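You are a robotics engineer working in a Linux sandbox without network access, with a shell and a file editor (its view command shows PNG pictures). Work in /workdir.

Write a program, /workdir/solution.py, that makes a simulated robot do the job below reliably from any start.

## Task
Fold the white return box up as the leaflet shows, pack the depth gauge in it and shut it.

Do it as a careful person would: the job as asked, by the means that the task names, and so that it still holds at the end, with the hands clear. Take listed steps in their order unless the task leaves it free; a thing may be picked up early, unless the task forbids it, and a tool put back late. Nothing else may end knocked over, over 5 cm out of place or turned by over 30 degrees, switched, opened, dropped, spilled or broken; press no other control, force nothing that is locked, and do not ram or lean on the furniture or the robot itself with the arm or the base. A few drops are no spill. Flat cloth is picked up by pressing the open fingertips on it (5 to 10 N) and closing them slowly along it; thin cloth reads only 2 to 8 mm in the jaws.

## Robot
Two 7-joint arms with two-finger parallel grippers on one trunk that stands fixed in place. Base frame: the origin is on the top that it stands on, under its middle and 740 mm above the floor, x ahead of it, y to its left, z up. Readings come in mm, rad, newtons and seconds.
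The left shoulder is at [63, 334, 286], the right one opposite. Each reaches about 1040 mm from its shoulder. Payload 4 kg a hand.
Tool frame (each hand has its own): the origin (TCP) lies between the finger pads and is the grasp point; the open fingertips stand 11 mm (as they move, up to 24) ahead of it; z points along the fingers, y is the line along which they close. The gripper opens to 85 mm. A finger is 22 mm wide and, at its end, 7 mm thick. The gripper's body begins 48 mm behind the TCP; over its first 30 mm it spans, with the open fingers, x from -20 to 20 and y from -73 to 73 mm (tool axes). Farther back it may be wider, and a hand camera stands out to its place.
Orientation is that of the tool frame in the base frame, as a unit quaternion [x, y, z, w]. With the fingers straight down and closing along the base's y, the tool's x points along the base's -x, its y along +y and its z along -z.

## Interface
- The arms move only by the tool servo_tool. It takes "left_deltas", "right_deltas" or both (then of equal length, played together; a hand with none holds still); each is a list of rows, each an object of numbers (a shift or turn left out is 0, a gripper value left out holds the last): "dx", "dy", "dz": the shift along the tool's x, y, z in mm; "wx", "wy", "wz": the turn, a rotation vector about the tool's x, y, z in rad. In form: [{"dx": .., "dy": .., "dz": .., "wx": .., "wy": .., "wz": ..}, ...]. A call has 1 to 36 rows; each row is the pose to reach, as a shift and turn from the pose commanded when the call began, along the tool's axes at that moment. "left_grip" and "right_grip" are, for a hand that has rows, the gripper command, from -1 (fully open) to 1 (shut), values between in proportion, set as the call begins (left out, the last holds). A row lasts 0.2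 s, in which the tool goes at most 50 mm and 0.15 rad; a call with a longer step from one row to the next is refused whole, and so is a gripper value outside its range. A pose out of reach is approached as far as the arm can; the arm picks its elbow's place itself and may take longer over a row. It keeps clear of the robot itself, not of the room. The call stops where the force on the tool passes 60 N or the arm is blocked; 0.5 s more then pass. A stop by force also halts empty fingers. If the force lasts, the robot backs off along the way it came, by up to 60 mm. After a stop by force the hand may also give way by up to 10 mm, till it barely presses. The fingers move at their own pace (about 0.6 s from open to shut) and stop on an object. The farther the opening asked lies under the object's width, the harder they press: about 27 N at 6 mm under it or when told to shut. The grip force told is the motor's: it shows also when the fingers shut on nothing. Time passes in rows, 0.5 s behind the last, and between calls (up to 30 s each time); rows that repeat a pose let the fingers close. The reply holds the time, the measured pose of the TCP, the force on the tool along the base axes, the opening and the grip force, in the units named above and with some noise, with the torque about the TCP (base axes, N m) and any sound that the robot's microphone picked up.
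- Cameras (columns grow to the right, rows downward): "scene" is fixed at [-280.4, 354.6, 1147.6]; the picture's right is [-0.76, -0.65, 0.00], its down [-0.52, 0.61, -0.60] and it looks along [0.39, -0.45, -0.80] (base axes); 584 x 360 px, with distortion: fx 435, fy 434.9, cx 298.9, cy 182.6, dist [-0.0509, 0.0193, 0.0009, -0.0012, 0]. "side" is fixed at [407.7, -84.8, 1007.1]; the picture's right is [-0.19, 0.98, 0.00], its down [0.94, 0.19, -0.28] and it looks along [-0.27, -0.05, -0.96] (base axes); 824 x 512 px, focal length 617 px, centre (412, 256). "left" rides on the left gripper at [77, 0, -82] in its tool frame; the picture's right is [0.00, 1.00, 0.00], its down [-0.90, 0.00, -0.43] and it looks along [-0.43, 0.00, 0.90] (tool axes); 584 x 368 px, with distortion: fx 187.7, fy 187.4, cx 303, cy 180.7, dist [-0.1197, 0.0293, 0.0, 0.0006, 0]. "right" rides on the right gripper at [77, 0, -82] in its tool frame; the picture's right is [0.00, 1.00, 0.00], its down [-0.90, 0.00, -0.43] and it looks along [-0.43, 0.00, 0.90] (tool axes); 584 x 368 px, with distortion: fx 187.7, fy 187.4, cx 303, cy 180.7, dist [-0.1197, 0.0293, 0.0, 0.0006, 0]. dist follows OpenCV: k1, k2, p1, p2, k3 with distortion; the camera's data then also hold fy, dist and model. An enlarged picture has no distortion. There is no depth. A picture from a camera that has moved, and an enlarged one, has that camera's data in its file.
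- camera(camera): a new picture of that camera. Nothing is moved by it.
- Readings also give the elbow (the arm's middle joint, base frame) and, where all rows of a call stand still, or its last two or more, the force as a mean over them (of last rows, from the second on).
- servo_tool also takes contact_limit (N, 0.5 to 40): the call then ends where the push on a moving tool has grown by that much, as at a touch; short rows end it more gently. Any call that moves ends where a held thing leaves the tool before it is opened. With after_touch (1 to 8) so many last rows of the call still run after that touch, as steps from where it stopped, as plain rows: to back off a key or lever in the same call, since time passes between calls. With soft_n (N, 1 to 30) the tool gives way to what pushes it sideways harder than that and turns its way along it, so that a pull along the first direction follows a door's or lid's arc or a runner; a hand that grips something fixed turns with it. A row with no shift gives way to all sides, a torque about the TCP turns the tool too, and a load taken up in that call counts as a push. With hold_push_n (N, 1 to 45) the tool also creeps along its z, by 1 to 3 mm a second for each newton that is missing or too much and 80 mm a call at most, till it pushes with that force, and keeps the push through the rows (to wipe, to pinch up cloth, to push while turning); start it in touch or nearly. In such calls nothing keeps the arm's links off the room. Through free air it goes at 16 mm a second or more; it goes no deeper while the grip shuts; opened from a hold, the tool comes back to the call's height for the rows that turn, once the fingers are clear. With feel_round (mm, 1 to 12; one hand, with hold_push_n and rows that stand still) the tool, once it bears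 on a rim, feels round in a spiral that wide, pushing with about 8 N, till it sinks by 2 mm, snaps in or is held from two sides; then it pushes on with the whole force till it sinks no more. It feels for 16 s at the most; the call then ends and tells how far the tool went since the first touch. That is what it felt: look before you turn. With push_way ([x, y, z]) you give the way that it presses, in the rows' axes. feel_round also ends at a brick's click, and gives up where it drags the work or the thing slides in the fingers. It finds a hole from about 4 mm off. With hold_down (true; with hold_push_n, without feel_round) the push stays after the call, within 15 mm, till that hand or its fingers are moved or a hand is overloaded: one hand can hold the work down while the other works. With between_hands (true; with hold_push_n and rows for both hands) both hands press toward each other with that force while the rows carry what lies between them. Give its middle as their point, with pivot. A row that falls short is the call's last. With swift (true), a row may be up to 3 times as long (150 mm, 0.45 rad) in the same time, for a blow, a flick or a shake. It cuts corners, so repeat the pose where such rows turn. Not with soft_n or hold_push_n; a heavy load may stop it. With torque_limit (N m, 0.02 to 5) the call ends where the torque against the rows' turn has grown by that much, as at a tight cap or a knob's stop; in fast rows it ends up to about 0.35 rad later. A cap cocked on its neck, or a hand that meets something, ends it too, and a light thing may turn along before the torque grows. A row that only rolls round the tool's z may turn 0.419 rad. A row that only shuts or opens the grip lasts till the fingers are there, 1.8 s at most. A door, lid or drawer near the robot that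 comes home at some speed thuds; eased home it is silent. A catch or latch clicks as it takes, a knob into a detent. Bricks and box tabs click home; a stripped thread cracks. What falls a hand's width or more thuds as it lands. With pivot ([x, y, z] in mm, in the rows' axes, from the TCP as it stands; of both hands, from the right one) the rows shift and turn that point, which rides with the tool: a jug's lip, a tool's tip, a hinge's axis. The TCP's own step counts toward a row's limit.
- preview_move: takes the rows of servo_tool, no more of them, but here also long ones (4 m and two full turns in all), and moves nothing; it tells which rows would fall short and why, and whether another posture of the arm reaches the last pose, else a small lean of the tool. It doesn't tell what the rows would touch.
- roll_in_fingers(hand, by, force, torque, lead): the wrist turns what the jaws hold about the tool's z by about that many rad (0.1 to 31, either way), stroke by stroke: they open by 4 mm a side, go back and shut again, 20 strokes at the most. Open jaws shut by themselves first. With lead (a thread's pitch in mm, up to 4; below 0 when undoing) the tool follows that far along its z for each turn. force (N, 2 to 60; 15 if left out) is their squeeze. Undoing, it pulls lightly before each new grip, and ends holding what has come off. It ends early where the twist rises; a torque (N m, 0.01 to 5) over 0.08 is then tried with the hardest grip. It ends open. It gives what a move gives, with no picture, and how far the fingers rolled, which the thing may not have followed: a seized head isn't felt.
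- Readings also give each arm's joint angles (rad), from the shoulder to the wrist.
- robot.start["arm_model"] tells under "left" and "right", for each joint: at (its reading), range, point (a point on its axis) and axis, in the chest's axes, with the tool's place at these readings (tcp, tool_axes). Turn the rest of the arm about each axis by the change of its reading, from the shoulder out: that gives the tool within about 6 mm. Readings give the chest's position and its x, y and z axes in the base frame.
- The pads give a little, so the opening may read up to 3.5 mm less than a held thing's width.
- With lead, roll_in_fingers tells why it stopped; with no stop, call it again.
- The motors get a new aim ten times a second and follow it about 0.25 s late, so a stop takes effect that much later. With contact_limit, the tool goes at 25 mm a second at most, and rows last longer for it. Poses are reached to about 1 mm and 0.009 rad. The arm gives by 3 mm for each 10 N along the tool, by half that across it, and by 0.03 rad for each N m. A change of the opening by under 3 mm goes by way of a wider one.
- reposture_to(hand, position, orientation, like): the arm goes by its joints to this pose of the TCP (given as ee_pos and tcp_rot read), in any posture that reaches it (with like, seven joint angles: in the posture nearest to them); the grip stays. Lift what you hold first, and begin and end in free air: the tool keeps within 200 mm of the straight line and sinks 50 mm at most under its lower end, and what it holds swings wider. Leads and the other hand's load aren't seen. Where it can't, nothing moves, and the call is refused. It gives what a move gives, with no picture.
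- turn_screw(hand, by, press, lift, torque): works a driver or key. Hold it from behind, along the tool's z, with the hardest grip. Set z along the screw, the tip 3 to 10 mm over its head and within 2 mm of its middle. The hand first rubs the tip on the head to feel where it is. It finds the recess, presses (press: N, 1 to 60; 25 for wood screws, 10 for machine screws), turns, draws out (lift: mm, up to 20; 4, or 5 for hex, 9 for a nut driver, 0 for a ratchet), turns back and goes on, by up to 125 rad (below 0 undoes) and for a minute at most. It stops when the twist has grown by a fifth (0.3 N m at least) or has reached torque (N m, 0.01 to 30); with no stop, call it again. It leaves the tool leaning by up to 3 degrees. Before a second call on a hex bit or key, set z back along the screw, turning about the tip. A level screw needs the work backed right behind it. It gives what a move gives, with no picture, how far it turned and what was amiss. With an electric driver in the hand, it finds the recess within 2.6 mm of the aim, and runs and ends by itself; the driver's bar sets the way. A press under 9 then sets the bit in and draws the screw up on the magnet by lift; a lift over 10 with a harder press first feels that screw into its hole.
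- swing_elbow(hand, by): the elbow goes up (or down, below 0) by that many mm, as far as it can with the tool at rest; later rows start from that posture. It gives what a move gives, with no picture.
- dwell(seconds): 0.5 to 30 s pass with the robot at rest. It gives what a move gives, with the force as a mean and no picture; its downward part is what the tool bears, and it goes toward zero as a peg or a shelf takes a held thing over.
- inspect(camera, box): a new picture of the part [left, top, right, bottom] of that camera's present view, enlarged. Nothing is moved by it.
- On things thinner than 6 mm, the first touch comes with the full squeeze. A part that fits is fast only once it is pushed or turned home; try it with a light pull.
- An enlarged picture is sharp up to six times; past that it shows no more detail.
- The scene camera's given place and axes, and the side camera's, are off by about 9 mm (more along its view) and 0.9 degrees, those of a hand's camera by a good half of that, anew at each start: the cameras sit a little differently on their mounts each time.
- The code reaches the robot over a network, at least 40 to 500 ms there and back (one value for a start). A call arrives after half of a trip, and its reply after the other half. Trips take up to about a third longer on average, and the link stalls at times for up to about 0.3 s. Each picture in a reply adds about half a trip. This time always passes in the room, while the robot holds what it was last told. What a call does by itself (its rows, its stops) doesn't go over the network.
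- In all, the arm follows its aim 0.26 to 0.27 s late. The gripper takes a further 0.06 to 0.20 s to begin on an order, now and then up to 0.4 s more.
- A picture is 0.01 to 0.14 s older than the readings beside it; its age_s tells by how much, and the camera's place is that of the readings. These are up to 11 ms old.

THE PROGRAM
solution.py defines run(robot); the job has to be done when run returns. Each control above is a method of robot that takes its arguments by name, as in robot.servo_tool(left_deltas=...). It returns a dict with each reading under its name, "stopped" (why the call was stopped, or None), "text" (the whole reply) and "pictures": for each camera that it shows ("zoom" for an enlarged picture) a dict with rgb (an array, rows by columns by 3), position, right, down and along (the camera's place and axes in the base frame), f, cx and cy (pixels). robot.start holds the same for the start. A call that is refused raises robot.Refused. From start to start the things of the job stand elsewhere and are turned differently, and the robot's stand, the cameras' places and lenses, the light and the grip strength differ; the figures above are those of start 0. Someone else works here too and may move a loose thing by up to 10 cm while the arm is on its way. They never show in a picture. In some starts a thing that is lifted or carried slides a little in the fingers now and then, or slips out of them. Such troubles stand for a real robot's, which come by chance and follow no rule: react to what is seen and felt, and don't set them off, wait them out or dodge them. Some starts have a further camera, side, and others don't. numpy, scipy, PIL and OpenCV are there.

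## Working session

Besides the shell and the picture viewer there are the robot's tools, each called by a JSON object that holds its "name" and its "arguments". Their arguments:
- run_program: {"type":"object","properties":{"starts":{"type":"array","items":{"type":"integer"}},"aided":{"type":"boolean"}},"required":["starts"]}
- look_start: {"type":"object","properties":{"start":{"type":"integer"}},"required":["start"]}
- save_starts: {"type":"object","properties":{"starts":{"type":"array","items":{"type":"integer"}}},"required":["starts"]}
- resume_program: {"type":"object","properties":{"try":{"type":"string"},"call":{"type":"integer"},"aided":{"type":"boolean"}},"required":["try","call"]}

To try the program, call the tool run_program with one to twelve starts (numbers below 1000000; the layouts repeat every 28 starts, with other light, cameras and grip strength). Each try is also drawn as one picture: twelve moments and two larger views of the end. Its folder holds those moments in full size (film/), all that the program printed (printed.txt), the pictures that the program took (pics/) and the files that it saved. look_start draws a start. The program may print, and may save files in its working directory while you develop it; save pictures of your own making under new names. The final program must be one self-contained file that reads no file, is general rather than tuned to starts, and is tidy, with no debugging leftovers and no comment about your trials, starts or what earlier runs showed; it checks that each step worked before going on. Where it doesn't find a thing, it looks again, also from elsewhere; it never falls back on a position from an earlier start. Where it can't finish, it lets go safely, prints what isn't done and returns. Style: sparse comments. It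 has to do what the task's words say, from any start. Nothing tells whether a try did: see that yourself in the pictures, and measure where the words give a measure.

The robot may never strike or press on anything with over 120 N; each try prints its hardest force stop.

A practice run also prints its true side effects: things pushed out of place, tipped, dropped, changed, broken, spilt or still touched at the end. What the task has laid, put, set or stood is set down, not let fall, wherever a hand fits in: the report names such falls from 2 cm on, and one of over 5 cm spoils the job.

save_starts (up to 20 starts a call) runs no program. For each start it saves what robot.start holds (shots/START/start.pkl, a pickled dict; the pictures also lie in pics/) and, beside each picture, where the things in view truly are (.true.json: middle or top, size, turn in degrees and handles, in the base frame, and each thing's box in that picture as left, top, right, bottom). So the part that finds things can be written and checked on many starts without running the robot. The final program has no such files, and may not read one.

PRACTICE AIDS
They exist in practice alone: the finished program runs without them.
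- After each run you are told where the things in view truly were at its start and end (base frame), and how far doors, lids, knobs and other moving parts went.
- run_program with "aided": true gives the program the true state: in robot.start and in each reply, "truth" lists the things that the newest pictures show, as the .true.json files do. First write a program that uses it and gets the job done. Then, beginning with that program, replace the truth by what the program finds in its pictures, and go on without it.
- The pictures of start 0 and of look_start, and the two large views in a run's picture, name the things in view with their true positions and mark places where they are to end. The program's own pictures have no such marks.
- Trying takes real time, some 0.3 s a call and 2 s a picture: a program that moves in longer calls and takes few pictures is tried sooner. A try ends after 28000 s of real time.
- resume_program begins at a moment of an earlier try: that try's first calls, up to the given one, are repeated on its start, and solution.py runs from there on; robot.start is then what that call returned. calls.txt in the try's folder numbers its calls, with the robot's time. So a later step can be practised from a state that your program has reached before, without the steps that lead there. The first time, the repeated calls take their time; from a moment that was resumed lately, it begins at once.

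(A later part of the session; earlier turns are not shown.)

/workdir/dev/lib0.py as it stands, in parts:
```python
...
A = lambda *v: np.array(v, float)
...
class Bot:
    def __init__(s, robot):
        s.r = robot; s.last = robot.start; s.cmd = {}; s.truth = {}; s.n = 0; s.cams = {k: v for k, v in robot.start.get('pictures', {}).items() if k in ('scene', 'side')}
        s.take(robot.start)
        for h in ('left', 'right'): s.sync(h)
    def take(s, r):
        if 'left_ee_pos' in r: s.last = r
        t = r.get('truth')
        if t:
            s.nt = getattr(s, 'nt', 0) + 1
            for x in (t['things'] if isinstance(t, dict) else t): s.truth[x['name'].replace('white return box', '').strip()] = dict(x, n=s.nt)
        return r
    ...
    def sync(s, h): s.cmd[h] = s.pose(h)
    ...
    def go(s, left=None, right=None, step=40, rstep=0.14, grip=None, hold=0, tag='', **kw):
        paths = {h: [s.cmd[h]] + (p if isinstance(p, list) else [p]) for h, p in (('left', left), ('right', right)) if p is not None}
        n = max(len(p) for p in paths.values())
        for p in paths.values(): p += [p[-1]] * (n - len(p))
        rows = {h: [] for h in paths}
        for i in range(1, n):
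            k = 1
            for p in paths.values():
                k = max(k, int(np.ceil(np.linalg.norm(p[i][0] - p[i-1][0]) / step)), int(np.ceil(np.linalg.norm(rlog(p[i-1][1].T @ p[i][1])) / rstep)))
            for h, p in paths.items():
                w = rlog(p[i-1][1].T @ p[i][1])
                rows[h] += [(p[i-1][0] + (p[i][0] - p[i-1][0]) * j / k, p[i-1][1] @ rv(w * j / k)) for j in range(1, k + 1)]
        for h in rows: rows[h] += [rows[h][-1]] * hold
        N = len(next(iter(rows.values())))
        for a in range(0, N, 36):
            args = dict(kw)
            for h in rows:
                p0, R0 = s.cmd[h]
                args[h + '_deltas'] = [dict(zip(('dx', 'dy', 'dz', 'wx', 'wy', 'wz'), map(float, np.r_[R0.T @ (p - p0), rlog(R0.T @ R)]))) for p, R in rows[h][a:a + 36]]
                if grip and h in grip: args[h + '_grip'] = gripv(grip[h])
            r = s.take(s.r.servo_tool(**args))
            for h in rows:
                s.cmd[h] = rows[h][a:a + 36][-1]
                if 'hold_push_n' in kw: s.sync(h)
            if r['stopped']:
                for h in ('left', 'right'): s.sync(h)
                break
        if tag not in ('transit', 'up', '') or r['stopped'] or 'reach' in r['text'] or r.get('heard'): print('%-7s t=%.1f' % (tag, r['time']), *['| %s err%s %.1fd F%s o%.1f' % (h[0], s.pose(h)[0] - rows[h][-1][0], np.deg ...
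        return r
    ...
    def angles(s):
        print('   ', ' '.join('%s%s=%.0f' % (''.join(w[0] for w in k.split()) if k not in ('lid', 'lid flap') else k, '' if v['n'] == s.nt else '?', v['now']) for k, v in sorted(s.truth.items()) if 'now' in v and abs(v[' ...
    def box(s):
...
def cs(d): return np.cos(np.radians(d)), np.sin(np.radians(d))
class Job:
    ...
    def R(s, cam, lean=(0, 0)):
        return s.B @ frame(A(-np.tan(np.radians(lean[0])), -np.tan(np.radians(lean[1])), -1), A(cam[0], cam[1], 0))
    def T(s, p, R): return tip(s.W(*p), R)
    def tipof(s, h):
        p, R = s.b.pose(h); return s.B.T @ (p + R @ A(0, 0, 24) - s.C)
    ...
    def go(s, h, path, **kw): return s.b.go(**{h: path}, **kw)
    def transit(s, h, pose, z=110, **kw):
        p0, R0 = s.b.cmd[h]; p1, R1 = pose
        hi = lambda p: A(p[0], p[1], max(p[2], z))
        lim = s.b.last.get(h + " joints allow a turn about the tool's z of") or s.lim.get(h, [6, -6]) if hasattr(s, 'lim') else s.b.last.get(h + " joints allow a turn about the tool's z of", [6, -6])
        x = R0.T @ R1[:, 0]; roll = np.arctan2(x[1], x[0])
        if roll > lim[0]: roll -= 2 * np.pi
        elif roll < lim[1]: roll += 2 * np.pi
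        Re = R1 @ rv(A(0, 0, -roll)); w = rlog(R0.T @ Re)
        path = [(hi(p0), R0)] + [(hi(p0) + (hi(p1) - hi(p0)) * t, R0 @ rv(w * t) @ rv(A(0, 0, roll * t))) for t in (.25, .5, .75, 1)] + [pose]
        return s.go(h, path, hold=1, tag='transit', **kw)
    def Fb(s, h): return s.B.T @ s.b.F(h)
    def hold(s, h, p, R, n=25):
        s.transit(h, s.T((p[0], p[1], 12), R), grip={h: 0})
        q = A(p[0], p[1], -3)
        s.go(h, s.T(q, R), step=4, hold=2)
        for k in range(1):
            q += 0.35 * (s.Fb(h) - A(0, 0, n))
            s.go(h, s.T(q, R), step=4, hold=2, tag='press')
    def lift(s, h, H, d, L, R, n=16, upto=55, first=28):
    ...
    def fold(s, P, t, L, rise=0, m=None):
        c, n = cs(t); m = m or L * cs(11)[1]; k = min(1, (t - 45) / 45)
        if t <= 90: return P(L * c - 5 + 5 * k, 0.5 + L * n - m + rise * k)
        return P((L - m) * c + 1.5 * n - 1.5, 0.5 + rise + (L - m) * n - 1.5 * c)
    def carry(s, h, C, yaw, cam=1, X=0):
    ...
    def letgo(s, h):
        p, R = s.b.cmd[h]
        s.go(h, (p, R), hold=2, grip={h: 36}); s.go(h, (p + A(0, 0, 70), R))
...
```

```bash
cd /workdir; grep -n "35[0-5]\.[0-9] s\|34[5-9]\.[0-9] s" runs/024_start27/calls.txt | tr '\n' ';'; head -12 runs/024_start27/printed.txt | cut -c1-150; cat > dev/e13.py <<'E'
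def run(robot):
    b = Bot(robot); j = Job(b, (272, 89), 180)
    def see(p=(0, 90, 40), c='side'): j.see(c, p, 450)
    b.go(left=(b.cmd['left'][0] + A(0, 0, 80), b.cmd['left'][1]), right=b.cmd['right'], hold=4); b.sync('left'); b.sync('right')
    h, g = 'right', 'left'; R = j.R((0, 1))
    Rg = j.R((0, -1), (-20, -33))
    j.transit(g, j.T((0, -66, 60), Rg))
    j.go(g, j.T((0, -66, 38), Rg), step=5, hold=2, tag='hold'); print(j.tipof(g)); see()
    L = 153.7
    P = j.lift(h, A(0, 61.5), (0, 1), L, R, n=7, first=22, upto=45); see()
    j.go(h, [j.fold(P, t, L, m=28) for t in range(50, 91, 5)], step=10, hold=2, tag='up'); see()
    Q = lambda t, rho, bw=90: j.T((0, 61.5 + 39.5 * cs(bw)[0] - rho * cs(t)[1] + 1.5 * cs(t)[0] + 11, 1.5 + 39.5 * cs(bw)[1] + rho * cs(t)[0] + 1.5 * cs(t)[1]), R)
    for ts, bw in (((10, 20), 90), ((30, 40), 90), ((50, 60), 86), ((65, 70), 80), ((75, 80), 80), ((85, 90), 82), ((92,), 92)):
        j.go(h, [Q(t, 84, bw) for t in ts], step=6, hold=2, tag='lid%d' % ts[-1]); see()
    b.take(robot.dwell(seconds=10))
    j.go(h, (b.cmd[h][0] + A(0, 0, 70), R), step=8, hold=2, tag='off'); see()
    j.go(g, (b.cmd[g][0] + A(30, 30, 50), Rg), hold=2, tag='off'); see()
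E
sed -i "s/print('   ', ' '.join('%s%s=%.0f' % (''.join(w\[0\] for w in k.split()) if k not in ('lid', 'lid flap') else k, '' if v\['n'\] == s.nt else '?', v\['now'\]) for k, v in sorted(s.truth.items()) if 'now' in v and abs(v\['now'\]) > 1.5)/print('   ', ' '.join('%s%s=%.0f' % (''.join(w[0] for w in k.split()) if k not in ('lid', 'lid flap') else k, '' if v['n'] == s.nt else '?', v['now']) for k, v in sorted(s.truth.items()) if 'now' in v and abs(v['now'] - s.shown.get(k, 0)) > 1.5 and not s.shown.update({k: v['now']}))/; s/s.truth = {}; s.n = 0;/s.truth = {}; s.shown = {}; s.n = 0;/" dev/lib0.py; grep -c shown dev/lib0.py; cat dev/lib0.py dev/e13.py > solution.py
```

```text
182:182 347.9 s dwell;183:183 349.9 s servo_tool;184:184 349.9 s inspect;185:185 354.3 s servo_tool;186:186 355.7 s servo_tool;187:187 355.8 s inspect;press   t=325.5 | l err[ 2.  -2.2  9.9] 0.5d F[-1.7  2.5 29.6] o0.0  
   edge 30.0 r 20.6 z 1.7 [-1.7 15.7  3.2] [-1.  13.6  3.3] [ 0.6  5.8 -0.7]
    fw=89 iw=92 lbe=82 llw=91 ls=89 lid flap=44 rbe=82 rfe?=90 rlw=90 rs=89 wt=87 [272.0, 89.0, 2.0] 180.0 0
push    t=344.2 | r err[-0.8  0.1  3.3] 0.1d F[ 0.3 -2.2  1.6] o0.0  
    fw=89 iw=92 lbe=82 llw=91 ls=89 lid flap=156 rbe=82 rfe?=90 rlw=90 rs=89 wt=87 [272.0, 89.0, 2.0] 180.0 0
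    fw=89 iw=92 lbe=82 llw=91 ls=89 lid flap=90 rbe=82 rfe?=90 rlw=90 rs=89 wt=87 [272.0, 89.0, 2.0] 180.0 0
transit t=354.3 | l err[  2.2 -36.3  27.5] 2.9d F[-0.4  0.2 -0.6] o0.0  
hold    t=355.7 | l err[  4.7 -36.8  38.6] 3.1d F[ 0.1  0.  -0.5] o0.0  
[ -4.3 -30.2  74. ]
    fw=89 iw=92 lbe=82 llw=91 ls=89 lid flap=90 rbe=82 rfe=90 rlw=90 rs=89 wt=87 [272.0, 90.0, 2.0] 180.0 0
   edge 135.5 r 135.0 z 2.2 [ 0.1 -0.3  0. ] [-0.  -0.1  0.1]    edge 131.4 r 130.6 z 1.8 [-0.  -0.3  0.5] [-0.1  0.3  0.3]    edge 126.5 r 126.1 z 1.
    fw=89 iw=92 lbe=82 llw=91 ls=89 lid flap=90 rbe=82 rfe=90 rlw=90 rs=89 wt=87 [272.0, 120.0, 2.0] 180.0 0
2
```

{"name": "resume_program", "arguments": {"try": "024_start27", "call": 184, "aided": true}}

```text
start 27: the program ran to its end; ended at 416 s after 36 calls; force stops 0; side effects: none; picture: runs/025_start27/film.png
truly, at the start (base frame, mm): white return box middle [241.0, -110.0, 2.0], turned 81.0 degrees; depth gauge middle [244.0, 254.0, 10.0], turned 22.0 degrees; white return box inside top [240.0, -110.0, 3.0], turned 81.0 degrees; white return box inner wall middle [366.0, -131.0, 2.0], turned to -0.0 degrees (shut 90.0, open 0.0); white return box wall top middle [344.0, -127.0, 2.0], turned to -0.0 degrees (shut 90.0, open 0.0); white return box left front ear middle [306.0, -223.0, 2.0], turned to -0.0 degrees (shut 90.0, open 0.0); white return box front wall middle [321.0, -123.0, 2.0], turned to -0.0 degrees (shut 90.0, open 0.0); white return box right front ear middle [339.0, -24.0, 2.0], turned to -0.0 degrees (shut 90.0, open 0.0); white return box left side middle [225.0, -210.0, 2.0], turned to 0.0 degrees (shut 90.0, open 0.0); white return box right side middle [257.0, -10.0, 2.0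], turned to 0.0 degrees (shut 90.0, open 0.0)
truly, at the end (base frame, mm): white return box middle [271.0, 94.0, 2.0], turned 178.0 degrees; depth gauge middle [244.0, 254.0, 10.0], turned 22.0 degrees; white return box inside top [271.0, 92.0, 3.0], turned 178.0 degrees; white return box wall top middle [272.0, 152.0, 41.0], turned to 87.0 degrees (shut 90.0, open 0.0); white return box left front ear middle [330.0, 150.0, 21.0], turned to 89.5 degrees (shut 90.0, open 0.0); white return box front wall middle [273.0, 156.0, 21.0], turned to 89.2 degrees (shut 90.0, open 0.0); white return box inner wall middle [272.0, 148.0, 22.0], turned to 91.9 degrees (shut 90.0, open 0.0); white return box right front ear middle [215.0, 154.0, 21.0], turned to 89.5 degrees (shut 90.0, open 0.0); white return box left side middle [353.0, 91.0, 21.0], turned to 88.9 degrees (shut 90.0, open 0.0); white return box right side middle [189.0, 96.0, 21.0], turned to 89.4 degrees (shut 90.0, open 0.0); white return box left back ear middle [329.0, 31.0, 21.0], turned to 81.9 degrees (shut 90.0, open 0.0); white return box right back ear middle [209.0, 34.0, 21.0], turned to 82.2 degrees (shut 90.0, open 0.0); white return box back wall middle [268.0, 12.0, 2.0], turned to -0.0 degrees (shut 90.0, open 0.0); white return box lid middle [267.0, -53.0, 34.0], turned to 35.1 degrees (shut 90.0, open 0.0); white return box left lid wing middle [343.0, -49.0, 47.0], turned to 90.8 degrees (shut 90.0, open 0.0); white return box right lid wing middle [190.0, -45.0, 47.0], turned to 89.5 degrees (shut 90.0, open 0.0)
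truly, parts that move: white return box inner wall turns from 90 (shut) to 0 (open) degrees: -0 at the start, -0 to 94.3 on the way, 91.9 at the end; white return box wall top turns from 90 (shut) to 0 (open) degrees: -0 at the start, -0 to 87 on the way, 87 at the end; white return box left front ear turns from 90 (shut) to 0 (open) degrees: -0 at the start, -0 to 90.7 on the way, 89.5 at the end; white return box front wall turns from 90 (shut) to 0 (open) degrees: -0 at the start, -0 to 90.7 on the way, 89.2 at the end; white return box right front ear turns from 90 (shut) to 0 (open) degrees: -0 at the start, -0 to 90.7 on the way, 89.5 at the end; white return box left side turns from 90 (shut) to 0 (open) degrees: 0 at the start, 0 to 88.9 on the way, 88.9 at the end; white return box right side turns from 90 (shut) to 0 (open) degrees: 0 at the start, 0 to 89.5 on the way, 89.4 at the end; white return box lid flap turns from 90 (shut) to 0 (open) degrees: 0.2 at the start, -0 to 155.2 on the way, 89.3 at the end
hold    t=356.6 | l err[-0.6 -0.9  3.5] 0.7d F[ 0.3  0.9 11.3] o0.0  
[  0.7 -64.9  41.7]
    fw=89 iw=92 lbe=82 lfe=90 llw=91 ls=89 lid flap=89 rbe=82 rfe=90 rlw=90 rs=89 wt=87 [272.0, 91.0, 2.0] 179.0 0
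   edge 152.5 r 148.7 z -0.1 [-0.2  7.8  2.6] [0.3 2.8 0.6]    edge 151.4 r 146.5 z 0.3 [-0.2  8.4  2.4] [-1.   4.8  1.1] [ 2.3 13.  12.8]
    lid=47 lid flap=96 [271.0, 97.0, 2.0] 179.0 0
    lid=35 lid flap=89 [271.0, 95.0, 2.0] 178.0 0
lid20   t=389.3 | r err[ 0.2 -0.6  0.1] 0.4d F[-0.1  0.1  0.1] o0.0  
     [271.0, 95.0, 2.0] 178.0 0
lid40   t=391.6 | r err[ 0.6 -0.3  0.8] 0.4d F[ 0.   0.1 -0.2] o0.0  
     [271.0, 95.0, 2.0] 178.0 0
lid60   t=393.9 | r err[-0.1 -0.2  0.6] 0.4d F[ 0.2  0.1 -0. ] o0.0  
     [271.0, 95.0, 2.0] 178.0 0
lid70   t=395.9 | r err[ 0.7 -0.3  0.9] 0.4d F[0.1 0.1 0.1] o0.0  
     [271.0, 94.0, 2.0] 178.0 0
lid80   t=397.8 | r err[ 0.5 -0.3  1.3] 0.4d F[ 0.2  0.1 -0.2] o0.0  
     [271.0, 94.0, 2.0] 178.0 0
lid90   t=399.7 | r err[-0.1  0.1  0.7] 0.4d F[-0.1  0.  -0.3] o0.0  
     [271.0, 94.0, 2.0] 178.0 0
lid92   t=401.2 | r err[-0.1  0.   1.4] 0.4d F[-0.1 -0.1  0.1] o0.0  
     [271.0, 94.0, 2.0] 178.0 0
off     t=414.6 | r err[1.  0.1 0.2] 0.4d F[ 0.3 -0.1  0.1] o0.0  
     [271.0, 94.0, 2.0] 178.0 0
off     t=416.1 | l err[-0.3 -1.  -0.5] 0.3d F[0.1 0.5 0.7] o0.0  
     [271.0, 94.0, 2.0] 178.0 0
```

```bash
cd /workdir; cat > dev/e13.py <<'E'
def run(robot):
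    b = Bot(robot); j = Job(b, (272, 89), 180)
    def see(p=(0, 90, 40), c='side'): j.see(c, p, 450)
    b.go(left=(b.cmd['left'][0] + A(0, 0, 80), b.cmd['left'][1]), right=b.cmd['right'], hold=4); b.sync('left'); b.sync('right')
    h, g = 'right', 'left'; R = j.R((0, 1))
    j.hold(g, (0, -15), j.R((0, -1), (-15, -20)), 25)
    def Wg(t, lift=0):
        c, n = cs(t); y, z = 145 - 61.5, 12 - 1.5 + lift
        return j.T((-77.2, 61.5 + y * c - z * n, 1.5 + y * n + z * c), j.R((0, 1), (0, 35 - t)))
    j.transit(h, Wg(0, 35), grip={h: 30}); j.go(h, Wg(0), hold=1); j.go(h, Wg(0), hold=3, grip={h: 0}, tag='grip'); see()
    j.go(h, [Wg(t) for t in range(5, 41, 5)], hold=2, tag='w40'); see()
    j.go(h, [Wg(t) for t in range(45, 76, 5)], hold=2, tag='w75'); see()
    b.take(robot.dwell(seconds=3))
    j.go(h, [Wg(t) for t in range(70, 41, -7)], hold=1); j.go(h, Wg(42), hold=2, grip={h: 30}); j.go(h, Wg(42, 50), hold=1); see()
    Rg = j.R((0, -1), (-20, -33))
    j.transit(g, j.T((0, -66, 60), Rg))
    j.go(g, j.T((0, -66, 35), Rg), step=5, hold=2, tag='hold'); print(j.tipof(g)); see()
    P = lambda t, m=25, d=0: j.T((0, 61.5 + 153.7 * cs(t)[0] + 11 + d, 1.5 + 153.7 * cs(t)[1] - m), R)
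    j.transit(h, P(40, d=15), z=190, grip={h: 0})
    j.go(h, [P(t) for t in range(40, 61, 5)], step=10, hold=2, tag='up'); see()
    j.go(h, [P(t) for t in range(65, 91, 5)], step=10, hold=2, tag='up'); see()
    Q = lambda t, rho, bw=90: j.T((0, 61.5 + 39.5 * cs(bw)[0] - rho * cs(t)[1] + 1.5 * cs(t)[0] + 11, 1.5 + 39.5 * cs(bw)[1] + rho * cs(t)[0] + 1.5 * cs(t)[1]), R)
    for ts, bw in (((10, 20), 90), ((30, 40), 90), ((50, 60), 86), ((65, 70), 80), ((75, 80), 80), ((85, 90), 82), ((92,), 92)):
        j.go(h, [Q(t, 86, bw) for t in ts], step=6, hold=2, tag='lid%d' % ts[-1]); see()
    b.take(robot.dwell(seconds=10))
    j.go(h, (b.cmd[h][0] + A(0, 0, 70), R), step=8, hold=2, tag='off'); see()
    j.go(g, (b.cmd[g][0] + A(30, 30, 50), Rg), hold=2, tag='off'); see()
E
cat dev/lib0.py dev/e13.py > solution.py
```

```text
(no output)
```

{"name": "resume_program", "arguments": {"try": "024_start27", "call": 184, "aided": true}}

```text
start 27: the program ran to its end; ended at 419 s after 45 calls; force stops 0; side effects: return box lid is still touched; picture: runs/026_start27/film.png
truly, at the start (base frame, mm): white return box middle [241.0, -110.0, 2.0], turned 81.0 degrees; depth gauge middle [244.0, 254.0, 10.0], turned 22.0 degrees; white return box inside top [240.0, -110.0, 3.0], turned 81.0 degrees; white return box inner wall middle [366.0, -131.0, 2.0], turned to -0.0 degrees (shut 90.0, open 0.0); white return box wall top middle [344.0, -127.0, 2.0], turned to -0.0 degrees (shut 90.0, open 0.0); white return box left front ear middle [306.0, -223.0, 2.0], turned to -0.0 degrees (shut 90.0, open 0.0); white return box front wall middle [321.0, -123.0, 2.0], turned to -0.0 degrees (shut 90.0, open 0.0); white return box right front ear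 middle [339.0, -24.0, 2.0], turned to -0.0 degrees (shut 90.0, open 0.0); white return box left side middle [225.0, -210.0, 2.0], turned to 0.0 degrees (shut 90.0, open 0.0); white return box right side middle [257.0, -10.0, 2.0], turned to 0.0 degrees (shut 90.0, open 0.0)
truly, at the end (base frame, mm): white return box middle [272.0, 91.0, 2.0], turned -180.0 degrees; depth gauge middle [244.0, 254.0, 10.0], turned 22.0 degrees; white return box inside top [272.0, 90.0, 3.0], turned -180.0 degrees; white return box lid flap middle [272.0, 100.0, 118.0], turned to 89.3 degrees (shut 90.0, open 0.0); white return box lid middle [273.0, 53.0, 83.0], turned to 55.8 degrees (shut 90.0, open 0.0); white return box wall top middle [272.0, 150.0, 41.0], turned to 88.8 degrees (shut 90.0, open 0.0); white return box front wall middle [272.0, 153.0, 21.0], turned to 89.2 degrees (shut 90.0, open 0.0); white return box inner wall middle [272.0, 146.0, 21.0], turned to 90.1 degrees (shut 90.0, open 0.0); white return box left lid wing middle [350.0, 66.0, 76.0], turned to 90.0 degrees (shut 90.0, open 0.0); white return box right lid wing middle [195.0, 65.0, 76.0], turned to 89.5 degrees (shut 90.0, open 0.0); white return box back wall middle [273.0, 24.0, 20.0], turned to 72.3 degrees (shut 90.0, open 0.0); white return box left side middle [354.0, 92.0, 21.0], turned to 88.9 degrees (shut 90.0, open 0.0); white return box left back ear middle [332.0, 33.0, 21.0], turned to 87.8 degrees (shut 90.0, open 0.0); white return box right back ear middle [213.0, 32.0, 21.0], turned to 87.9 degrees (shut 90.0, open 0.0); white return box right side middle [191.0, 91.0, 21.0], turned to 89.1 degrees (shut 90.0, open 0.0)
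truly, parts that move: white return box inner wall turns from 90 (shut) to 0 (open) degrees: -0 at the start, -0 to 92.3 on the way, 90.1 at the end; white return box wall top turns from 90 (shut) to 0 (open) degrees: -0 at the start, -0 to 88.8 on the way, 88.8 at the end; white return box left front ear turns from 90 (shut) to 0 (open) degrees: -0 at the start, -0 to -0 on the way, -0 at the end; white return box front wall turns from 90 (shut) to 0 (open) degrees: -0 at the start, -0 to 90.2 on the way, 89.2 at the end; white return box right front ear turns from 90 (shut) to 0 (open) degrees: -0 at the start, -0 to 89.6 on the way, 89.6 at the end; white return box left side turns from 90 (shut) to 0 (open) degrees: 0 at the start, 0 to 88.9 on the way, 88.9 at the end; white return box right side turns from 90 (shut) to 0 (open) degrees: 0 at the start, 0 to 89.4 on the way, 89.1 at the end; white return box lid flap turns from 90 (shut) to 0 (open) degrees: 89.1 at the start, 88.4 to 94.6 on the way, 89.3 at the end
press   t=357.1 | l err[-1. -1.  8.] 0.3d F[-0.5  2.  26.5] o0.0  
grip    t=363.0 | r err[-0.6  0.3  0.2] 0.6d F[-1.9  0.1  0.5] o3.1  
    fw=89 iw=92 lbe=82 llw=90 ls=89 lid flap=89 rbe=82 rfe=90 rlw=90 rs=89 wt=87 [272.0, 91.0, 2.0] 180.0 0
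w40     t=365.8 | r err[ 0.3 -1.6 -0.4] 0.5d F[-1.  -2.2 -1.5] o2.8  
    bw=36 lid=5 rbe=84 [272.0, 91.0, 2.0] -180.0 0
w75     t=367.5 | r err[  0.2 -25.7  -1.6] 13.6d F[ 0.1 -2.9 -0.2] o2.8  
    bw=58 lbe=86 rbe=87 [272.0, 91.0, 1.0] -180.0 0
    bw=27 lbe=82 lid=1 rbe=82 [272.0, 91.0, 1.0] -180.0 0
hold    t=380.2 | l err[-0.3 -1.8  5.3] 0.7d F[ 0.1  1.6 18.7] o0.0  
[  0.4 -64.   40.5]
     [272.0, 91.0, 2.0] -180.0 0
    bw=42 lbe=84 lid=4 rbe=85 [272.0, 91.0, 2.0] -180.0 1
    bw=68 lbe=87 lid=9 rbe=88 [272.0, 91.0, 4.0] -180.0 2
lid20   t=391.8 | r err[  0.  -35.4   1. ] 13.9d F[ 0.3 -1.   0.4] o0.0  
    bw=82 [272.0, 91.0, 3.0] -180.0 1
lid40   t=394.1 | r err[  1.  -33.5   7.3] 13.9d F[-0.2 -0.8  1.1] o0.0  
    bw=91 lbe=90 lid=18 rbe=90 [272.0, 91.0, 2.0] -180.0 1
lid60   t=396.4 | r err[  0.3 -28.3  11.8] 13.9d F[ 0.3 -1.4  1.5] o0.0  
    lid=39 [272.0, 91.0, 2.0] -180.0 0
lid70   t=398.3 | r err[  0.  -25.6  13.6] 13.9d F[-0.6 -1.2  1.3] o0.0  
    lid=48 [272.0, 91.0, 2.0] -180.0 0
lid80   t=400.2 | r err[  0.5 -21.4  14.2] 13.9d F[ 0.5 -0.6  1.1] o0.0  
    lid=62 [272.0, 91.0, 2.0] -180.0 0
lid90   t=402.1 | r err[  0.2 -19.5  19.8] 13.9d F[-1.4 -8.  11.7] o0.0  
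    lid=70 [272.0, 91.0, 2.0] -180.0 0
lid92   t=403.6 | r err[  0.1 -23.2  23.6] 13.5d F[ -2.  -17.5  18.8] o0.0  
    lbe=110 lid flap=91 rbe=110 [272.0, 91.0, 3.0] -180.0 2
off     t=417.1 | r err[  0.6 -34.7  16. ] 13.9d F[-0.2 -0.3  0.7] o0.0  
    bw=73 iw=90 lbe=88 lid=55 lid flap=89 rbe=88 wt=89 [272.0, 91.0, 2.0] -180.0 0
off     t=418.6 | l err[-0.6 -2.   0.6] 0.2d F[-0.   0.5  0.2] o0.0  
     [272.0, 91.0, 2.0] -180.0 0
```

```bash
cd /workdir; python3 - <<'E'
s=open('dev/lib0.py').read()
s=s.replace("""        return s.go(h, path, hold=1, tag='transit', **kw)""","""        r = s.go(h, path, hold=2, tag='transit', **kw)
        s.b.sync(h)
        return r""")
s=s.replace("""            if r['stopped']: """,'XX') if False else s
s=s.replace("""        if tag not in ('transit', 'up', '')""","""        extra = [l for l in r['text'].split('\\n') if not l.startswith(('left_', 'right_', 'time', 'chest', 'left joints', 'right joints', 'heard'))]
        if extra: print('TEXT', extra)
        if tag not in ('transit', 'up', '')""")
open('dev/lib0.py','w').write(s)
s=open('dev/e13.py').read()
s=s.replace("range(45, 76, 5)","range(45, 61, 5)").replace("range(70, 41, -7)","range(55, 29, -5)").replace("Wg(42","Wg(30").replace("P(40, d=15)","P(28, d=15)").replace("range(40, 61, 5)","range(28, 61, 4)")
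open('dev/e13.py','w').write(s)
E
cat dev/lib0.py dev/e13.py > solution.py
```

```text
(no output)
```

{"name": "resume_program", "arguments": {"try": "024_start27", "call": 184, "aided": true}}

```text
start 27: the program ran to its end; ended at 421 s after 45 calls; force stops 1, the hardest at 62 N; side effects: none; picture: runs/027_start27/film.png
truly, at the start (base frame, mm): white return box middle [241.0, -110.0, 2.0], turned 81.0 degrees; depth gauge middle [244.0, 254.0, 10.0], turned 22.0 degrees; white return box inside top [240.0, -110.0, 3.0], turned 81.0 degrees; white return box inner wall middle [366.0, -131.0, 2.0], turned to -0.0 degrees (shut 90.0, open 0.0); white return box wall top middle [344.0, -127.0, 2.0], turned to -0.0 degrees (shut 90.0, open 0.0); white return box left front ear middle [306.0, -223.0, 2.0], turned to -0.0 degrees (shut 90.0, open 0.0); white return box front wall middle [321.0, -123.0, 2.0], turned to -0.0 degrees (shut 90.0, open 0.0); white return box right front ear middle [339.0, -24.0, 2.0], turned to -0.0 degrees (shut 90.0, open 0.0); white return box left side middle [225.0, -210.0, 2.0], turned to 0.0 degrees (shut 90.0, open 0.0); white return box right side middle [257.0, -10.0, 2.0], turned to 0.0 degrees (shut 90.0, open 0.0)
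truly, at the end (base frame, mm): white return box middle [273.0, 94.0, 2.0], turned -179.0 degrees; depth gauge middle [244.0, 254.0, 10.0], turned 22.0 degrees; white return box inside top [273.0, 92.0, 3.0], turned -179.0 degrees; white return box lid flap middle [274.0, 28.0, 144.0], turned to 89.3 degrees (shut 90.0, open 0.0); white return box wall top middle [272.0, 153.0, 40.0], turned to 95.2 degrees (shut 90.0, open 0.0); white return box front wall middle [272.0, 156.0, 21.0], turned to 89.2 degrees (shut 90.0, open 0.0); white return box inner wall middle [272.0, 149.0, 21.0], turned to 83.7 degrees (shut 90.0, open 0.0); white return box lid middle [274.0, 10.0, 88.0], turned to 41.8 degrees (shut 90.0, open 0.0); white return box left lid wing middle [351.0, 25.0, 90.0], turned to 90.1 degrees (shut 90.0, open 0.0); white return box right lid wing middle [196.0, 24.0, 90.0], turned to 89.5 degrees (shut 90.0, open 0.0); white return box left side middle [354.0, 95.0, 21.0], turned to 89.8 degrees (shut 90.0, open 0.0); white return box right side middle [191.0, 93.0, 21.0], turned to 89.8 degrees (shut 90.0, open 0.0); white return box back wall middle [274.0, 20.0, 17.0], turned to 50.8 degrees (shut 90.0, open 0.0); white return box left back ear middle [333.0, 35.0, 21.0], turned to 86.3 degrees (shut 90.0, open 0.0); white return box right back ear middle [214.0, 34.0, 21.0], turned to 86.3 degrees (shut 90.0, open 0.0)
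truly, parts that move: white return box inner wall turns from 90 (shut) to 0 (open) degrees: -0 at the start, -0 to 92.3 on the way, 83.7 at the end; white return box wall top turns from 90 (shut) to 0 (open) degrees: -0 at the start, -0 to 95.3 on the way, 95.2 at the end; white return box left front ear turns from 90 (shut) to 0 (open) degrees: -0 at the start, -0 to -0 on the way, -0 at the end; white return box front wall turns from 90 (shut) to 0 (open) degrees: -0 at the start, -0 to 89.3 on the way, 89.2 at the end; white return box right front ear turns from 90 (shut) to 0 (open) degrees: -0 at the start, -0 to 89.5 on the way, 89.5 at the end; white return box left side turns from 90 (shut) to 0 (open) degrees: 0 at the start, 0 to 89.8 on the way, 89.8 at the end; white return box right side turns from 90 (shut) to 0 (open) degrees: 0 at the start, 0 to 89.8 on the way, 89.8 at the end; white return box lid flap turns from 90 (shut) to 0 (open) degrees: 89.1 at the start, 89.1 to 92 on the way, 89.3 at the end
press   t=357.2 | l err[-0.1 -1.5  9.7] 0.2d F[-0.4  1.7 22.6] o0.0  
grip    t=363.4 | r err[-0.5 -0.3  0.7] 0.4d F[-2.2  0.4  0.3] o3.2  
    fw=89 iw=92 lbe=82 llw=90 ls=89 lid flap=89 rbe=82 rfe=90 rlw=90 rs=89 wt=87 [272.0, 91.0, 2.0] 180.0 0
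w40     t=366.2 | r err[ 0.4 -2.1 -0. ] 0.4d F[ 0.  -2.8 -1. ] o2.6  
    bw=36 lid=5 [272.0, 91.0, 1.0] -180.0 0
w75     t=368.1 | r err[ 0.1 -2.5  0.6] 0.3d F[ 1.3 -2.2 -0.6] o3.2  
    bw=55 lbe=86 rbe=86 [272.0, 91.0, 2.0] -180.0 0
    bw=26 lbe=82 lid=0 rbe=82 [272.0, 91.0, 1.0] -180.0 0
hold    t=381.2 | l err[0.4 0.8 4.2] 0.6d F[ 1.6 -0.  12.4] o0.0  
[ -0.4 -66.6  39.4]
     [272.0, 91.0, 2.0] -180.0 1
    bw=53 lbe=86 lid=8 rbe=86 [272.0, 91.0, 2.0] -180.0 1
    bw=83 lbe=89 rbe=89 [272.0, 91.0, 3.0] -180.0 2
lid20   t=394.5 | r err[ 1.1  1.  -0.1] 0.2d F[ 0.1 -1.3  1.1] o0.0  
    bw=91 lid=18 [272.0, 91.0, 3.0] -180.0 1
lid40   t=396.8 | r err[ 1.5 -0.3  0.3] 0.2d F[-0.2 -0.9  1. ] o0.0  
    lid=38 [272.0, 91.0, 3.0] -180.0 1
lid60   t=399.1 | r err[ 1.1 -0.1 -0.2] 0.2d F[ 0.4 -0.4  1.2] o0.0  
    lid=58 [272.0, 91.0, 2.0] -180.0 0
lid70   t=401.0 | r err[ 1.1 -0.   0.4] 0.2d F[ 0.9 -0.2  1. ] o0.0  
    lid=67 [272.0, 91.0, 2.0] -180.0 0
lid80   t=402.9 | r err[ 1.5 -1.7  6.4] 0.4d F[-1.9 -8.6 16.4] o0.0  
    iw=90 lid=73 wt=89 [272.0, 91.0, 2.0] -180.0 0
lid90   t=404.8 | r err[ 1.2 -3.5 20.5] 0.6d F[ -3.9 -21.6  44.5] o0.0  
    iw=85 lbe=109 lid flap=92 rbe=109 wt=94 [272.0, 92.0, 1.0] -180.0 0
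TEXT ['stops so far: 1, the hardest at 62 N', 'stopped in row 4 (right hand): the force on the tool passed its limit at 62 N (the readings are from after the stop); the commanded pose is now the measured one']
lid92   t=406.1 | r err[ 1.8 -8.3 24.2] 0.8d F[ -4.9 -31.2  53. ] o0.0 stopped in row 4 (right hand): the force on the tool passed  
    lbe=94 lid flap=90 rbe=94 [273.0, 94.0, 2.0] -179.0 0
TEXT ['stops so far: 1, the hardest at 62 N']
off     t=419.6 | r err[ 0.2 -0.2 -0.9] 0.2d F[ 0.2 -0.3 -0.1] o0.0  
    bw=51 lbe=86 lid=42 rbe=86 [273.0, 94.0, 2.0] -179.0 0
TEXT ['stops so far: 1, the hardest at 62 N']
off     t=421.1 | l err[ 0.4 -0.8  1.3] 0.3d F[0.2 0.4 0.8] o0.0  
     [273.0, 94.0, 2.0] -179.0 0
```

```bash
cd /workdir; grep -n " 399\.[0-9] s" runs/027_start27/calls.txt | tr '\n' ';'; sed -i "s/'right joints', 'heard'))/'right joints', 'heard', 'stops so'))/" dev/lib0.py; cat > dev/e14.py <<'E'
def run(robot):
    b = Bot(robot); j = Job(b, (272, 91), 180)
    def see(p=(0, -10, 40), c='side'): j.see(c, p, 300)
    h, g = 'right', 'left'; R = j.R((0, 1))
    Rg = j.R((0, -1), (-20, -33))
    b.cmd[g] = j.T((0, -66, 35), Rg)
    j.go(g, [j.T((0, -66, 46), Rg), j.T((0, -57, 46), Rg)], step=5, hold=2, tag='guide'); print(j.tipof(g)); see()
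    Q = lambda t, rho, bw=90: j.T((0, 61.5 + 39.5 * cs(bw)[0] - rho * cs(t)[1] + 1.5 * cs(t)[0] + 11, 1.5 + 39.5 * cs(bw)[1] + rho * cs(t)[0] + 1.5 * cs(t)[1]), R)
    for ts in ((65, 70), (74,), (78,), (82,)):
        j.go(h, [Q(t, 80) for t in ts], step=4, hold=2, tag='lid%d' % ts[-1]); print(j.Fb(g), end=''); see()
        if j.Fb(h)[2] > 12: return
    j.go(g, [j.T((0, -80, 50), Rg)], step=5, hold=2, tag='away'); see()
    for ts in ((86,), (90,), (93,)):
        j.go(h, [Q(t, 80) for t in ts], step=4, hold=2, tag='lid%d' % ts[-1]); see()
    b.take(robot.dwell(seconds=10))
    j.go(h, (b.cmd[h][0] + A(0, 0, 70), R), step=8, hold=2, tag='off'); see()
    b.take(robot.dwell(seconds=10)); see()
E
cat dev/lib0.py dev/e14.py > solution.py
```

```text
215:215 399.1 s servo_tool;216:216 399.1 s inspect;
```

{"name": "resume_program", "arguments": {"try": "027_start27", "call": 216, "aided": true}}

```text
start 27: the program ran to its end; ended at 403 s after 5 calls; force stops 0; side effects: return box front is still touched; return box roll is still touched; return box lid is still touched; return box flap is still touched; picture: runs/028_start27/film.png
truly, at the start (base frame, mm): white return box middle [241.0, -110.0, 2.0], turned 81.0 degrees; depth gauge middle [244.0, 254.0, 10.0], turned 22.0 degrees; white return box inside top [240.0, -110.0, 3.0], turned 81.0 degrees; white return box inner wall middle [366.0, -131.0, 2.0], turned to -0.0 degrees (shut 90.0, open 0.0); white return box wall top middle [344.0, -127.0, 2.0], turned to -0.0 degrees (shut 90.0, open 0.0); white return box left front ear middle [306.0, -223.0, 2.0], turned to -0.0 degrees (shut 90.0, open 0.0); white return box front wall middle [321.0, -123.0, 2.0], turned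 to -0.0 degrees (shut 90.0, open 0.0); white return box right front ear middle [339.0, -24.0, 2.0], turned to -0.0 degrees (shut 90.0, open 0.0); white return box left side middle [225.0, -210.0, 2.0], turned to 0.0 degrees (shut 90.0, open 0.0); white return box right side middle [257.0, -10.0, 2.0], turned to 0.0 degrees (shut 90.0, open 0.0)
truly, at the end (base frame, mm): white return box middle [272.0, 93.0, 2.0], turned -180.0 degrees; depth gauge middle [244.0, 254.0, 10.0], turned 22.0 degrees; white return box inside top [272.0, 91.0, 3.0], turned -180.0 degrees; white return box lid flap middle [272.0, 141.0, 76.0], turned to 86.1 degrees (shut 90.0, open 0.0); white return box wall top middle [272.0, 151.0, 41.0], turned to 86.7 degrees (shut 90.0, open 0.0); white return box lid middle [272.0, 83.0, 65.0], turned to 64.0 degrees (shut 90.0, open 0.0); white return box front wall middle [272.0, 154.0, 21.0], turned to 89.2 degrees (shut 90.0, open 0.0); white return box inner wall middle [272.0, 147.0, 22.0], turned to 92.2 degrees (shut 90.0, open 0.0); white return box left front ear middle [330.0, 151.0, 21.0], turned to 89.5 degrees (shut 90.0, open 0.0); white return box left lid wing middle [349.0, 91.0, 53.0], turned to 90.1 degrees (shut 90.0, open 0.0); white return box right lid wing middle [195.0, 91.0, 53.0], turned to 89.5 degrees (shut 90.0, open 0.0); white return box back wall middle [273.0, 31.0, 21.0], turned to 90.7 degrees (shut 90.0, open 0.0); white return box left side middle [354.0, 93.0, 21.0], turned to 88.7 degrees (shut 90.0, open 0.0); white return box right side middle [191.0, 92.0, 21.0], turned to 89.2 degrees (shut 90.0, open 0.0); white return box left back ear middle [332.0, 35.0, 21.0], turned to 90.1 degrees (shut 90.0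, open 0.0); white return box right back ear middle [213.0, 34.0, 21.0], turned to 90.1 degrees (shut 90.0, open 0.0)
truly, parts that move: white return box inner wall turns from 90 (shut) to 0 (open) degrees: -0 at the start, -0 to 92.3 on the way, 92.2 at the end; white return box wall top turns from 90 (shut) to 0 (open) degrees: -0 at the start, -0 to 86.7 on the way, 86.7 at the end; white return box left front ear turns from 90 (shut) to 0 (open) degrees: -0 at the start, -0 to 89.5 on the way, 89.5 at the end; white return box front wall turns from 90 (shut) to 0 (open) degrees: -0 at the start, -0 to 89.2 on the way, 89.2 at the end; white return box right front ear turns from 90 (shut) to 0 (open) degrees: -0 at the start, -0 to -0 on the way, -0 at the end; white return box left side turns from 90 (shut) to 0 (open) degrees: 0 at the start, 0 to 88.7 on the way, 88.7 at the end; white return box right side turns from 90 (shut) to 0 (open) degrees: 0 at the start, 0 to 89.4 on the way, 89.2 at the end; white return box lid flap turns from 90 (shut) to 0 (open) degrees: 89.1 at the start, 86.1 to 89.1 on the way, 86.1 at the end
guide   t=401.1 | l err[-0.1  1.2  1. ] 0.1d F[-0.2 -0.3  0. ] o0.0  
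[  0.1 -58.2  47.1]
    bw=91 fw=89 iw=92 lbe=90 lfe=90 llw=90 ls=89 lid=58 lid flap=89 rbe=90 rlw=90 rs=89 wt=87 [272.0, 92.0, 2.0] -180.0 0
lid70   t=403.4 | r err[ 0.7 -1.7  6. ] 0.4d F[-0.2 -6.5 12.3] o0.0  
[ 0.3 -4.5 -0.2]    lid=64 lid flap=86 [272.0, 93.0, 2.0] -180.0 0
```

```bash
cd /workdir; cat > dev/e14.py <<'E'
def run(robot):
    b = Bot(robot); j = Job(b, (272, 92), 180)
    def see(p=(0, -10, 40), c='side'): j.see(c, p, 300)
    h, g = 'right', 'left'; R = j.R((0, 1))
    Rg = j.R((0, -1), (-20, -33))
    b.cmd[g] = j.T((0, -66, 35), Rg)
    j.go(g, [j.T((0, -68, 46), Rg), j.T((0, -76, 53), Rg)], step=5, hold=1)
    Q = lambda t, rho, bw=90: j.T((0, 61.5 + 39.5 * cs(bw)[0] - rho * cs(t)[1] + 1.5 * cs(t)[0] + 11, 1.5 + 39.5 * cs(bw)[1] + rho * cs(t)[0] + 1.5 * cs(t)[1]), R)
    j.go(h, [Q(t, 80) for t in (65, 70, 73)], step=4, hold=2, tag='lid73'); see()
    j.go(g, [j.T((0, -54, 53), Rg)], step=4, hold=2, tag='tuck'); print(j.tipof(g), end=''); see()
    for ts in ((77,), (81,)):
        j.go(h, [Q(t, 80) for t in ts], step=4, hold=2, tag='lid%d' % ts[-1]); print(j.Fb(g), end=''); see()
        if j.Fb(h)[2] > 12: return
    j.go(g, [j.T((0, -80, 56), Rg)], step=5, hold=2, tag='away'); see()
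    for ts in ((86,), (90,), (93,)):
        j.go(h, [Q(t, 80) for t in ts], step=4, hold=2, tag='lid%d' % ts[-1]); see()
    b.take(robot.dwell(seconds=10))
    j.go(h, (b.cmd[h][0] + A(0, 0, 70), R), step=8, hold=2, tag='off'); see()
    b.take(robot.dwell(seconds=10)); see()
E
cat dev/lib0.py dev/e14.py > solution.py
```

```text
(no output)
```

{"name": "resume_program", "arguments": {"try": "027_start27", "call": 216, "aided": true}}

```text
start 27: the program ran to its end; ended at 440 s after 23 calls; force stops 0; side effects: return box lid is still touched; picture: runs/029_start27/film.png
truly, at the start (base frame, mm): white return box middle [241.0, -110.0, 2.0], turned 81.0 degrees; depth gauge middle [244.0, 254.0, 10.0], turned 22.0 degrees; white return box inside top [240.0, -110.0, 3.0], turned 81.0 degrees; white return box inner wall middle [366.0, -131.0, 2.0], turned to -0.0 degrees (shut 90.0, open 0.0); white return box wall top middle [344.0, -127.0, 2.0], turned to -0.0 degrees (shut 90.0, open 0.0); white return box left front ear middle [306.0, -223.0, 2.0], turned to -0.0 degrees (shut 90.0, open 0.0); white return box front wall middle [321.0, -123.0, 2.0], turned to -0.0 degrees (shut 90.0, open 0.0); white return box right front ear middle [339.0, -24.0, 2.0], turned to -0.0 degrees (shut 90.0, open 0.0); white return box left side middle [225.0, -210.0, 2.0], turned to 0.0 degrees (shut 90.0, open 0.0); white return box right side middle [257.0, -10.0, 2.0], turned to 0.0 degrees (shut 90.0, open 0.0)
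truly, at the end (base frame, mm): white return box middle [274.0, 142.0, 2.0], turned -180.0 degrees; depth gauge middle [244.0, 254.0, 10.0], turned 22.0 degrees; white return box inside top [274.0, 140.0, 3.0], turned -180.0 degrees; white return box wall top middle [274.0, 200.0, 41.0], turned to 86.8 degrees (shut 90.0, open 0.0); white return box lid flap middle [274.0, 143.0, 118.0], turned to 89.2 degrees (shut 90.0, open 0.0); white return box lid middle [274.0, 97.0, 82.0], turned to 62.9 degrees (shut 90.0, open 0.0); white return box inner wall middle [274.0, 197.0, 22.0], turned to 92.2 degrees (shut 90.0, open 0.0); white return box front wall middle [274.0, 204.0, 21.0], turned to 89.2 degrees (shut 90.0, open 0.0); white return box right lid wing middle [197.0, 109.0, 76.0], turned to 89.5 degrees (shut 90.0, open 0.0); white return box left lid wing middle [351.0, 110.0, 75.0], turned to 90.1 degrees (shut 90.0, open 0.0); white return box left side middle [356.0, 142.0, 21.0], turned to 89.3 degrees (shut 90.0, open 0.0); white return box right side middle [192.0, 141.0, 21.0], turned to 89.3 degrees (shut 90.0, open 0.0); white return box back wall middle [274.0, 72.0, 19.0], turned to 63.8 degrees (shut 90.0, open 0.0); white return box right back ear middle [215.0, 82.0, 21.0], turned to 87.2 degrees (shut 90.0, open 0.0); white return box left back ear middle [334.0, 83.0, 21.0], turned to 87.2 degrees (shut 90.0, open 0.0)
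truly, parts that move: white return box inner wall turns from 90 (shut) to 0 (open) degrees: -0 at the start, -0 to 92.2 on the way, 92.2 at the end; white return box wall top turns from 90 (shut) to 0 (open) degrees: -0 at the start, -0 to 86.8 on the way, 86.8 at the end; white return box left front ear turns from 90 (shut) to 0 (open) degrees: -0 at the start, -0 to 89.5 on the way, 89.5 at the end; white return box front wall turns from 90 (shut) to 0 (open) degrees: -0 at the start, -0 to 89.2 on the way, 89.2 at the end; white return box right front ear turns from 90 (shut) to 0 (open) degrees: -0 at the start, -0 to -0 on the way, -0 at the end; white return box left side turns from 90 (shut) to 0 (open) degrees: 0 at the start, 0 to 89.3 on the way, 89.3 at the end; white return box right side turns from 90 (shut) to 0 (open) degrees: 0 at the start, 0 to 89.3 on the way, 89.3 at the end; white return box lid turns from 90 (shut) to 0 (open) degrees: 58.5 at the start, 58.1 to 92.4 on the way, 62.9 at the end
lid73   t=403.6 | r err[-0.4 -0.1  1.2] 0.5d F[0.4 0.1 1.6] o0.0  
    bw=91 fw=89 iw=92 lbe=90 lfe=90 llw=90 ls=89 lid=71 lid flap=89 rbe=90 rlw=90 rs=89 wt=87 [272.0, 94.0, 2.0] -180.0 0
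tuck    t=405.8 | l err[-0.2  0.4 -0.1] 0.1d F[-0.2  1.6  0. ] o0.0  
[  0.2 -54.4  52.9]    lid flap=112 [272.0, 93.0, 2.0] -180.0 0
lid77   t=407.2 | r err[ 0.5 -1.   2.6] 0.5d F[-0.8 -2.7  4.4] o0.0  
[ 0.  -2.9 -1.4]    lid=74 lid flap=117 [272.0, 94.0, 2.0] -180.0 0
lid81   t=408.8 | r err[ 0.6 -0.7  4.5] 0.4d F[-0.5 -5.   9. ] o0.0  
[-0.5 -4.5 -5.6]    lid=76 lid flap=126 [273.0, 95.0, 2.0] -180.0 0
away    t=411.1 | l err[ 0.1  0.2 -0.2] 0.1d F[0.3 0.1 0. ] o0.0  
    lid=79 lid flap=96 [272.0, 95.0, 2.0] -180.0 0
lid86   t=412.6 | r err[0.7 0.1 0.9] 0.5d F[ 0.1 -0.1  0.8] o0.0  
    lid=84 lid flap=95 [273.0, 96.0, 2.0] -180.0 0
lid90   t=414.1 | r err[-0.1 -0.3  0.4] 0.5d F[0.1 0.1 0.9] o0.0  
    lid=89 lid flap=91 [273.0, 96.0, 2.0] -180.0 0
lid93   t=415.6 | r err[-0.3 -0.1  0.9] 0.5d F[ 0.1 -0.1  2.8] o0.0  
    lid=92 lid flap=89 [273.0, 96.0, 2.0] -180.0 0
off     t=429.0 | r err[0.4 0.3 0.1] 0.5d F[ 0.2 -0.5  0.5] o0.0  
    bw=64 lbe=87 lid=63 rbe=87 [274.0, 142.0, 2.0] -180.0 0
     [274.0, 142.0, 2.0] -180.0 0
```

```bash
cd /workdir; cat > dev/e15.py <<'E'
def run(robot):
    b = Bot(robot); j = Job(b, (296, -14), 89)
    b.go(right=(b.cmd['right'][0] + A(0, -40, 90), b.cmd['right'][1]), left=b.cmd['left'], hold=4); b.sync('left'); b.sync('right')
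    def see(p=(0, 90, 30), c='side', z=420): j.see(c, p, z)
    j.transit('right', j.T((-130, 60, 100), j.R((-1, 0))))
    j.carry('left', (345, 0), 90); j.letgo('left'); see()
    for sx, h, g in ((-1, 'right', 'left'), (1, 'left', 'right')):
        R = j.R((sx, 0))
        j.transit(h, j.T((sx * 140, 140, 90), R))
        j.hold(g, (-sx * 42, 150), j.R((-sx, 0), (-sx * 15, 0)), 32)
        L = 30.5
        P = j.lift(h, A(sx * 77.2, 150), (sx, 0), L, R, upto=45)
        j.go(h, [j.fold(P, t, L) for t in range(50, 121, 10)], step=6, hold=2)
        b.take(robot.dwell(seconds=1))
        j.go(h, [j.fold(P, t, L) for t in range(110, 49, -20)], hold=1); see()
    j.transit('right', j.T((-130, 60, 100), j.R((-1, 0))))
    j.carry('left', (272, 90), 180, cam=-1); j.letgo('left'); see()
    h, g = 'right', 'left'; R = j.R((0, 1))
    j.transit(h, j.T((0, 275, 90), R))
    j.hold(g, (0, 128), j.R((0, -1), (0, -20)), 32)
    L = 31
    P = j.lift(h, A(0, 213.7), (0, 1), L, R, upto=45)
    j.go(h, [j.fold(P, t, L) for t in range(50, 131, 10)], step=6, hold=2)
    b.take(robot.dwell(seconds=1))
    j.go(h, [j.fold(P, t, L) for t in range(110, 49, -20)], hold=1); see()
    j.hold(g, (0, -15), j.R((0, -1), (-15, -20)), 25)
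    def Wg(t, lift=0):
        c, n = cs(t); y, z = 150 - 61.5, 12 - 1.5 + lift
        return j.T((-78, 61.5 + y * c - z * n, 1.5 + y * n + z * c), j.R((0, 1), (0, 35 - t)))
    j.transit(h, Wg(0, 35), grip={h: 40}); j.go(h, Wg(0), hold=1); j.go(h, Wg(0), hold=3, grip={h: 0}, tag='grip')
    j.go(h, [Wg(t) for t in range(5, 61, 5)], hold=2, tag='w60'); see()
    b.take(robot.dwell(seconds=3))
    j.go(h, [Wg(t) for t in range(55, 29, -5)], hold=1); j.go(h, Wg(30), hold=2, grip={h: 40}); j.go(h, Wg(30, 50), hold=1); see()
    Rg = j.R((0, -1), (-20, -33))
    j.transit(g, j.T((0, -66, 60), Rg))
    j.go(g, j.T((0, -66, 35), Rg), step=5, hold=2, tag='hold')
    P = lambda t, m=25, d=0: j.T((0, 61.5 + 153.7 * cs(t)[0] + 11 + d, 1.5 + 153.7 * cs(t)[1] - m), R)
    j.transit(h, P(28, d=15), z=190, grip={h: 0})
    j.go(h, [P(t) for t in range(28, 91, 4)], step=10, hold=2, tag='up'); see()
    Q = lambda t, rho, bw=90: j.T((0, 61.5 + 39.5 * cs(bw)[0] - rho * cs(t)[1] + 1.5 * cs(t)[0] + 11, 1.5 + 39.5 * cs(bw)[1] + rho * cs(t)[0] + 1.5 * cs(t)[1]), R)
    for ts in ((10, 20), (30, 40), (50, 58)):
        j.go(h, [Q(t, 84) for t in ts], step=6, hold=2, tag='lid%d' % ts[-1]); see((0, 0, 50), z=300)
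        if j.Fb(h)[2] > 10: return
E
cat dev/lib0.py dev/e15.py > solution.py
```

```text
(no output)
```

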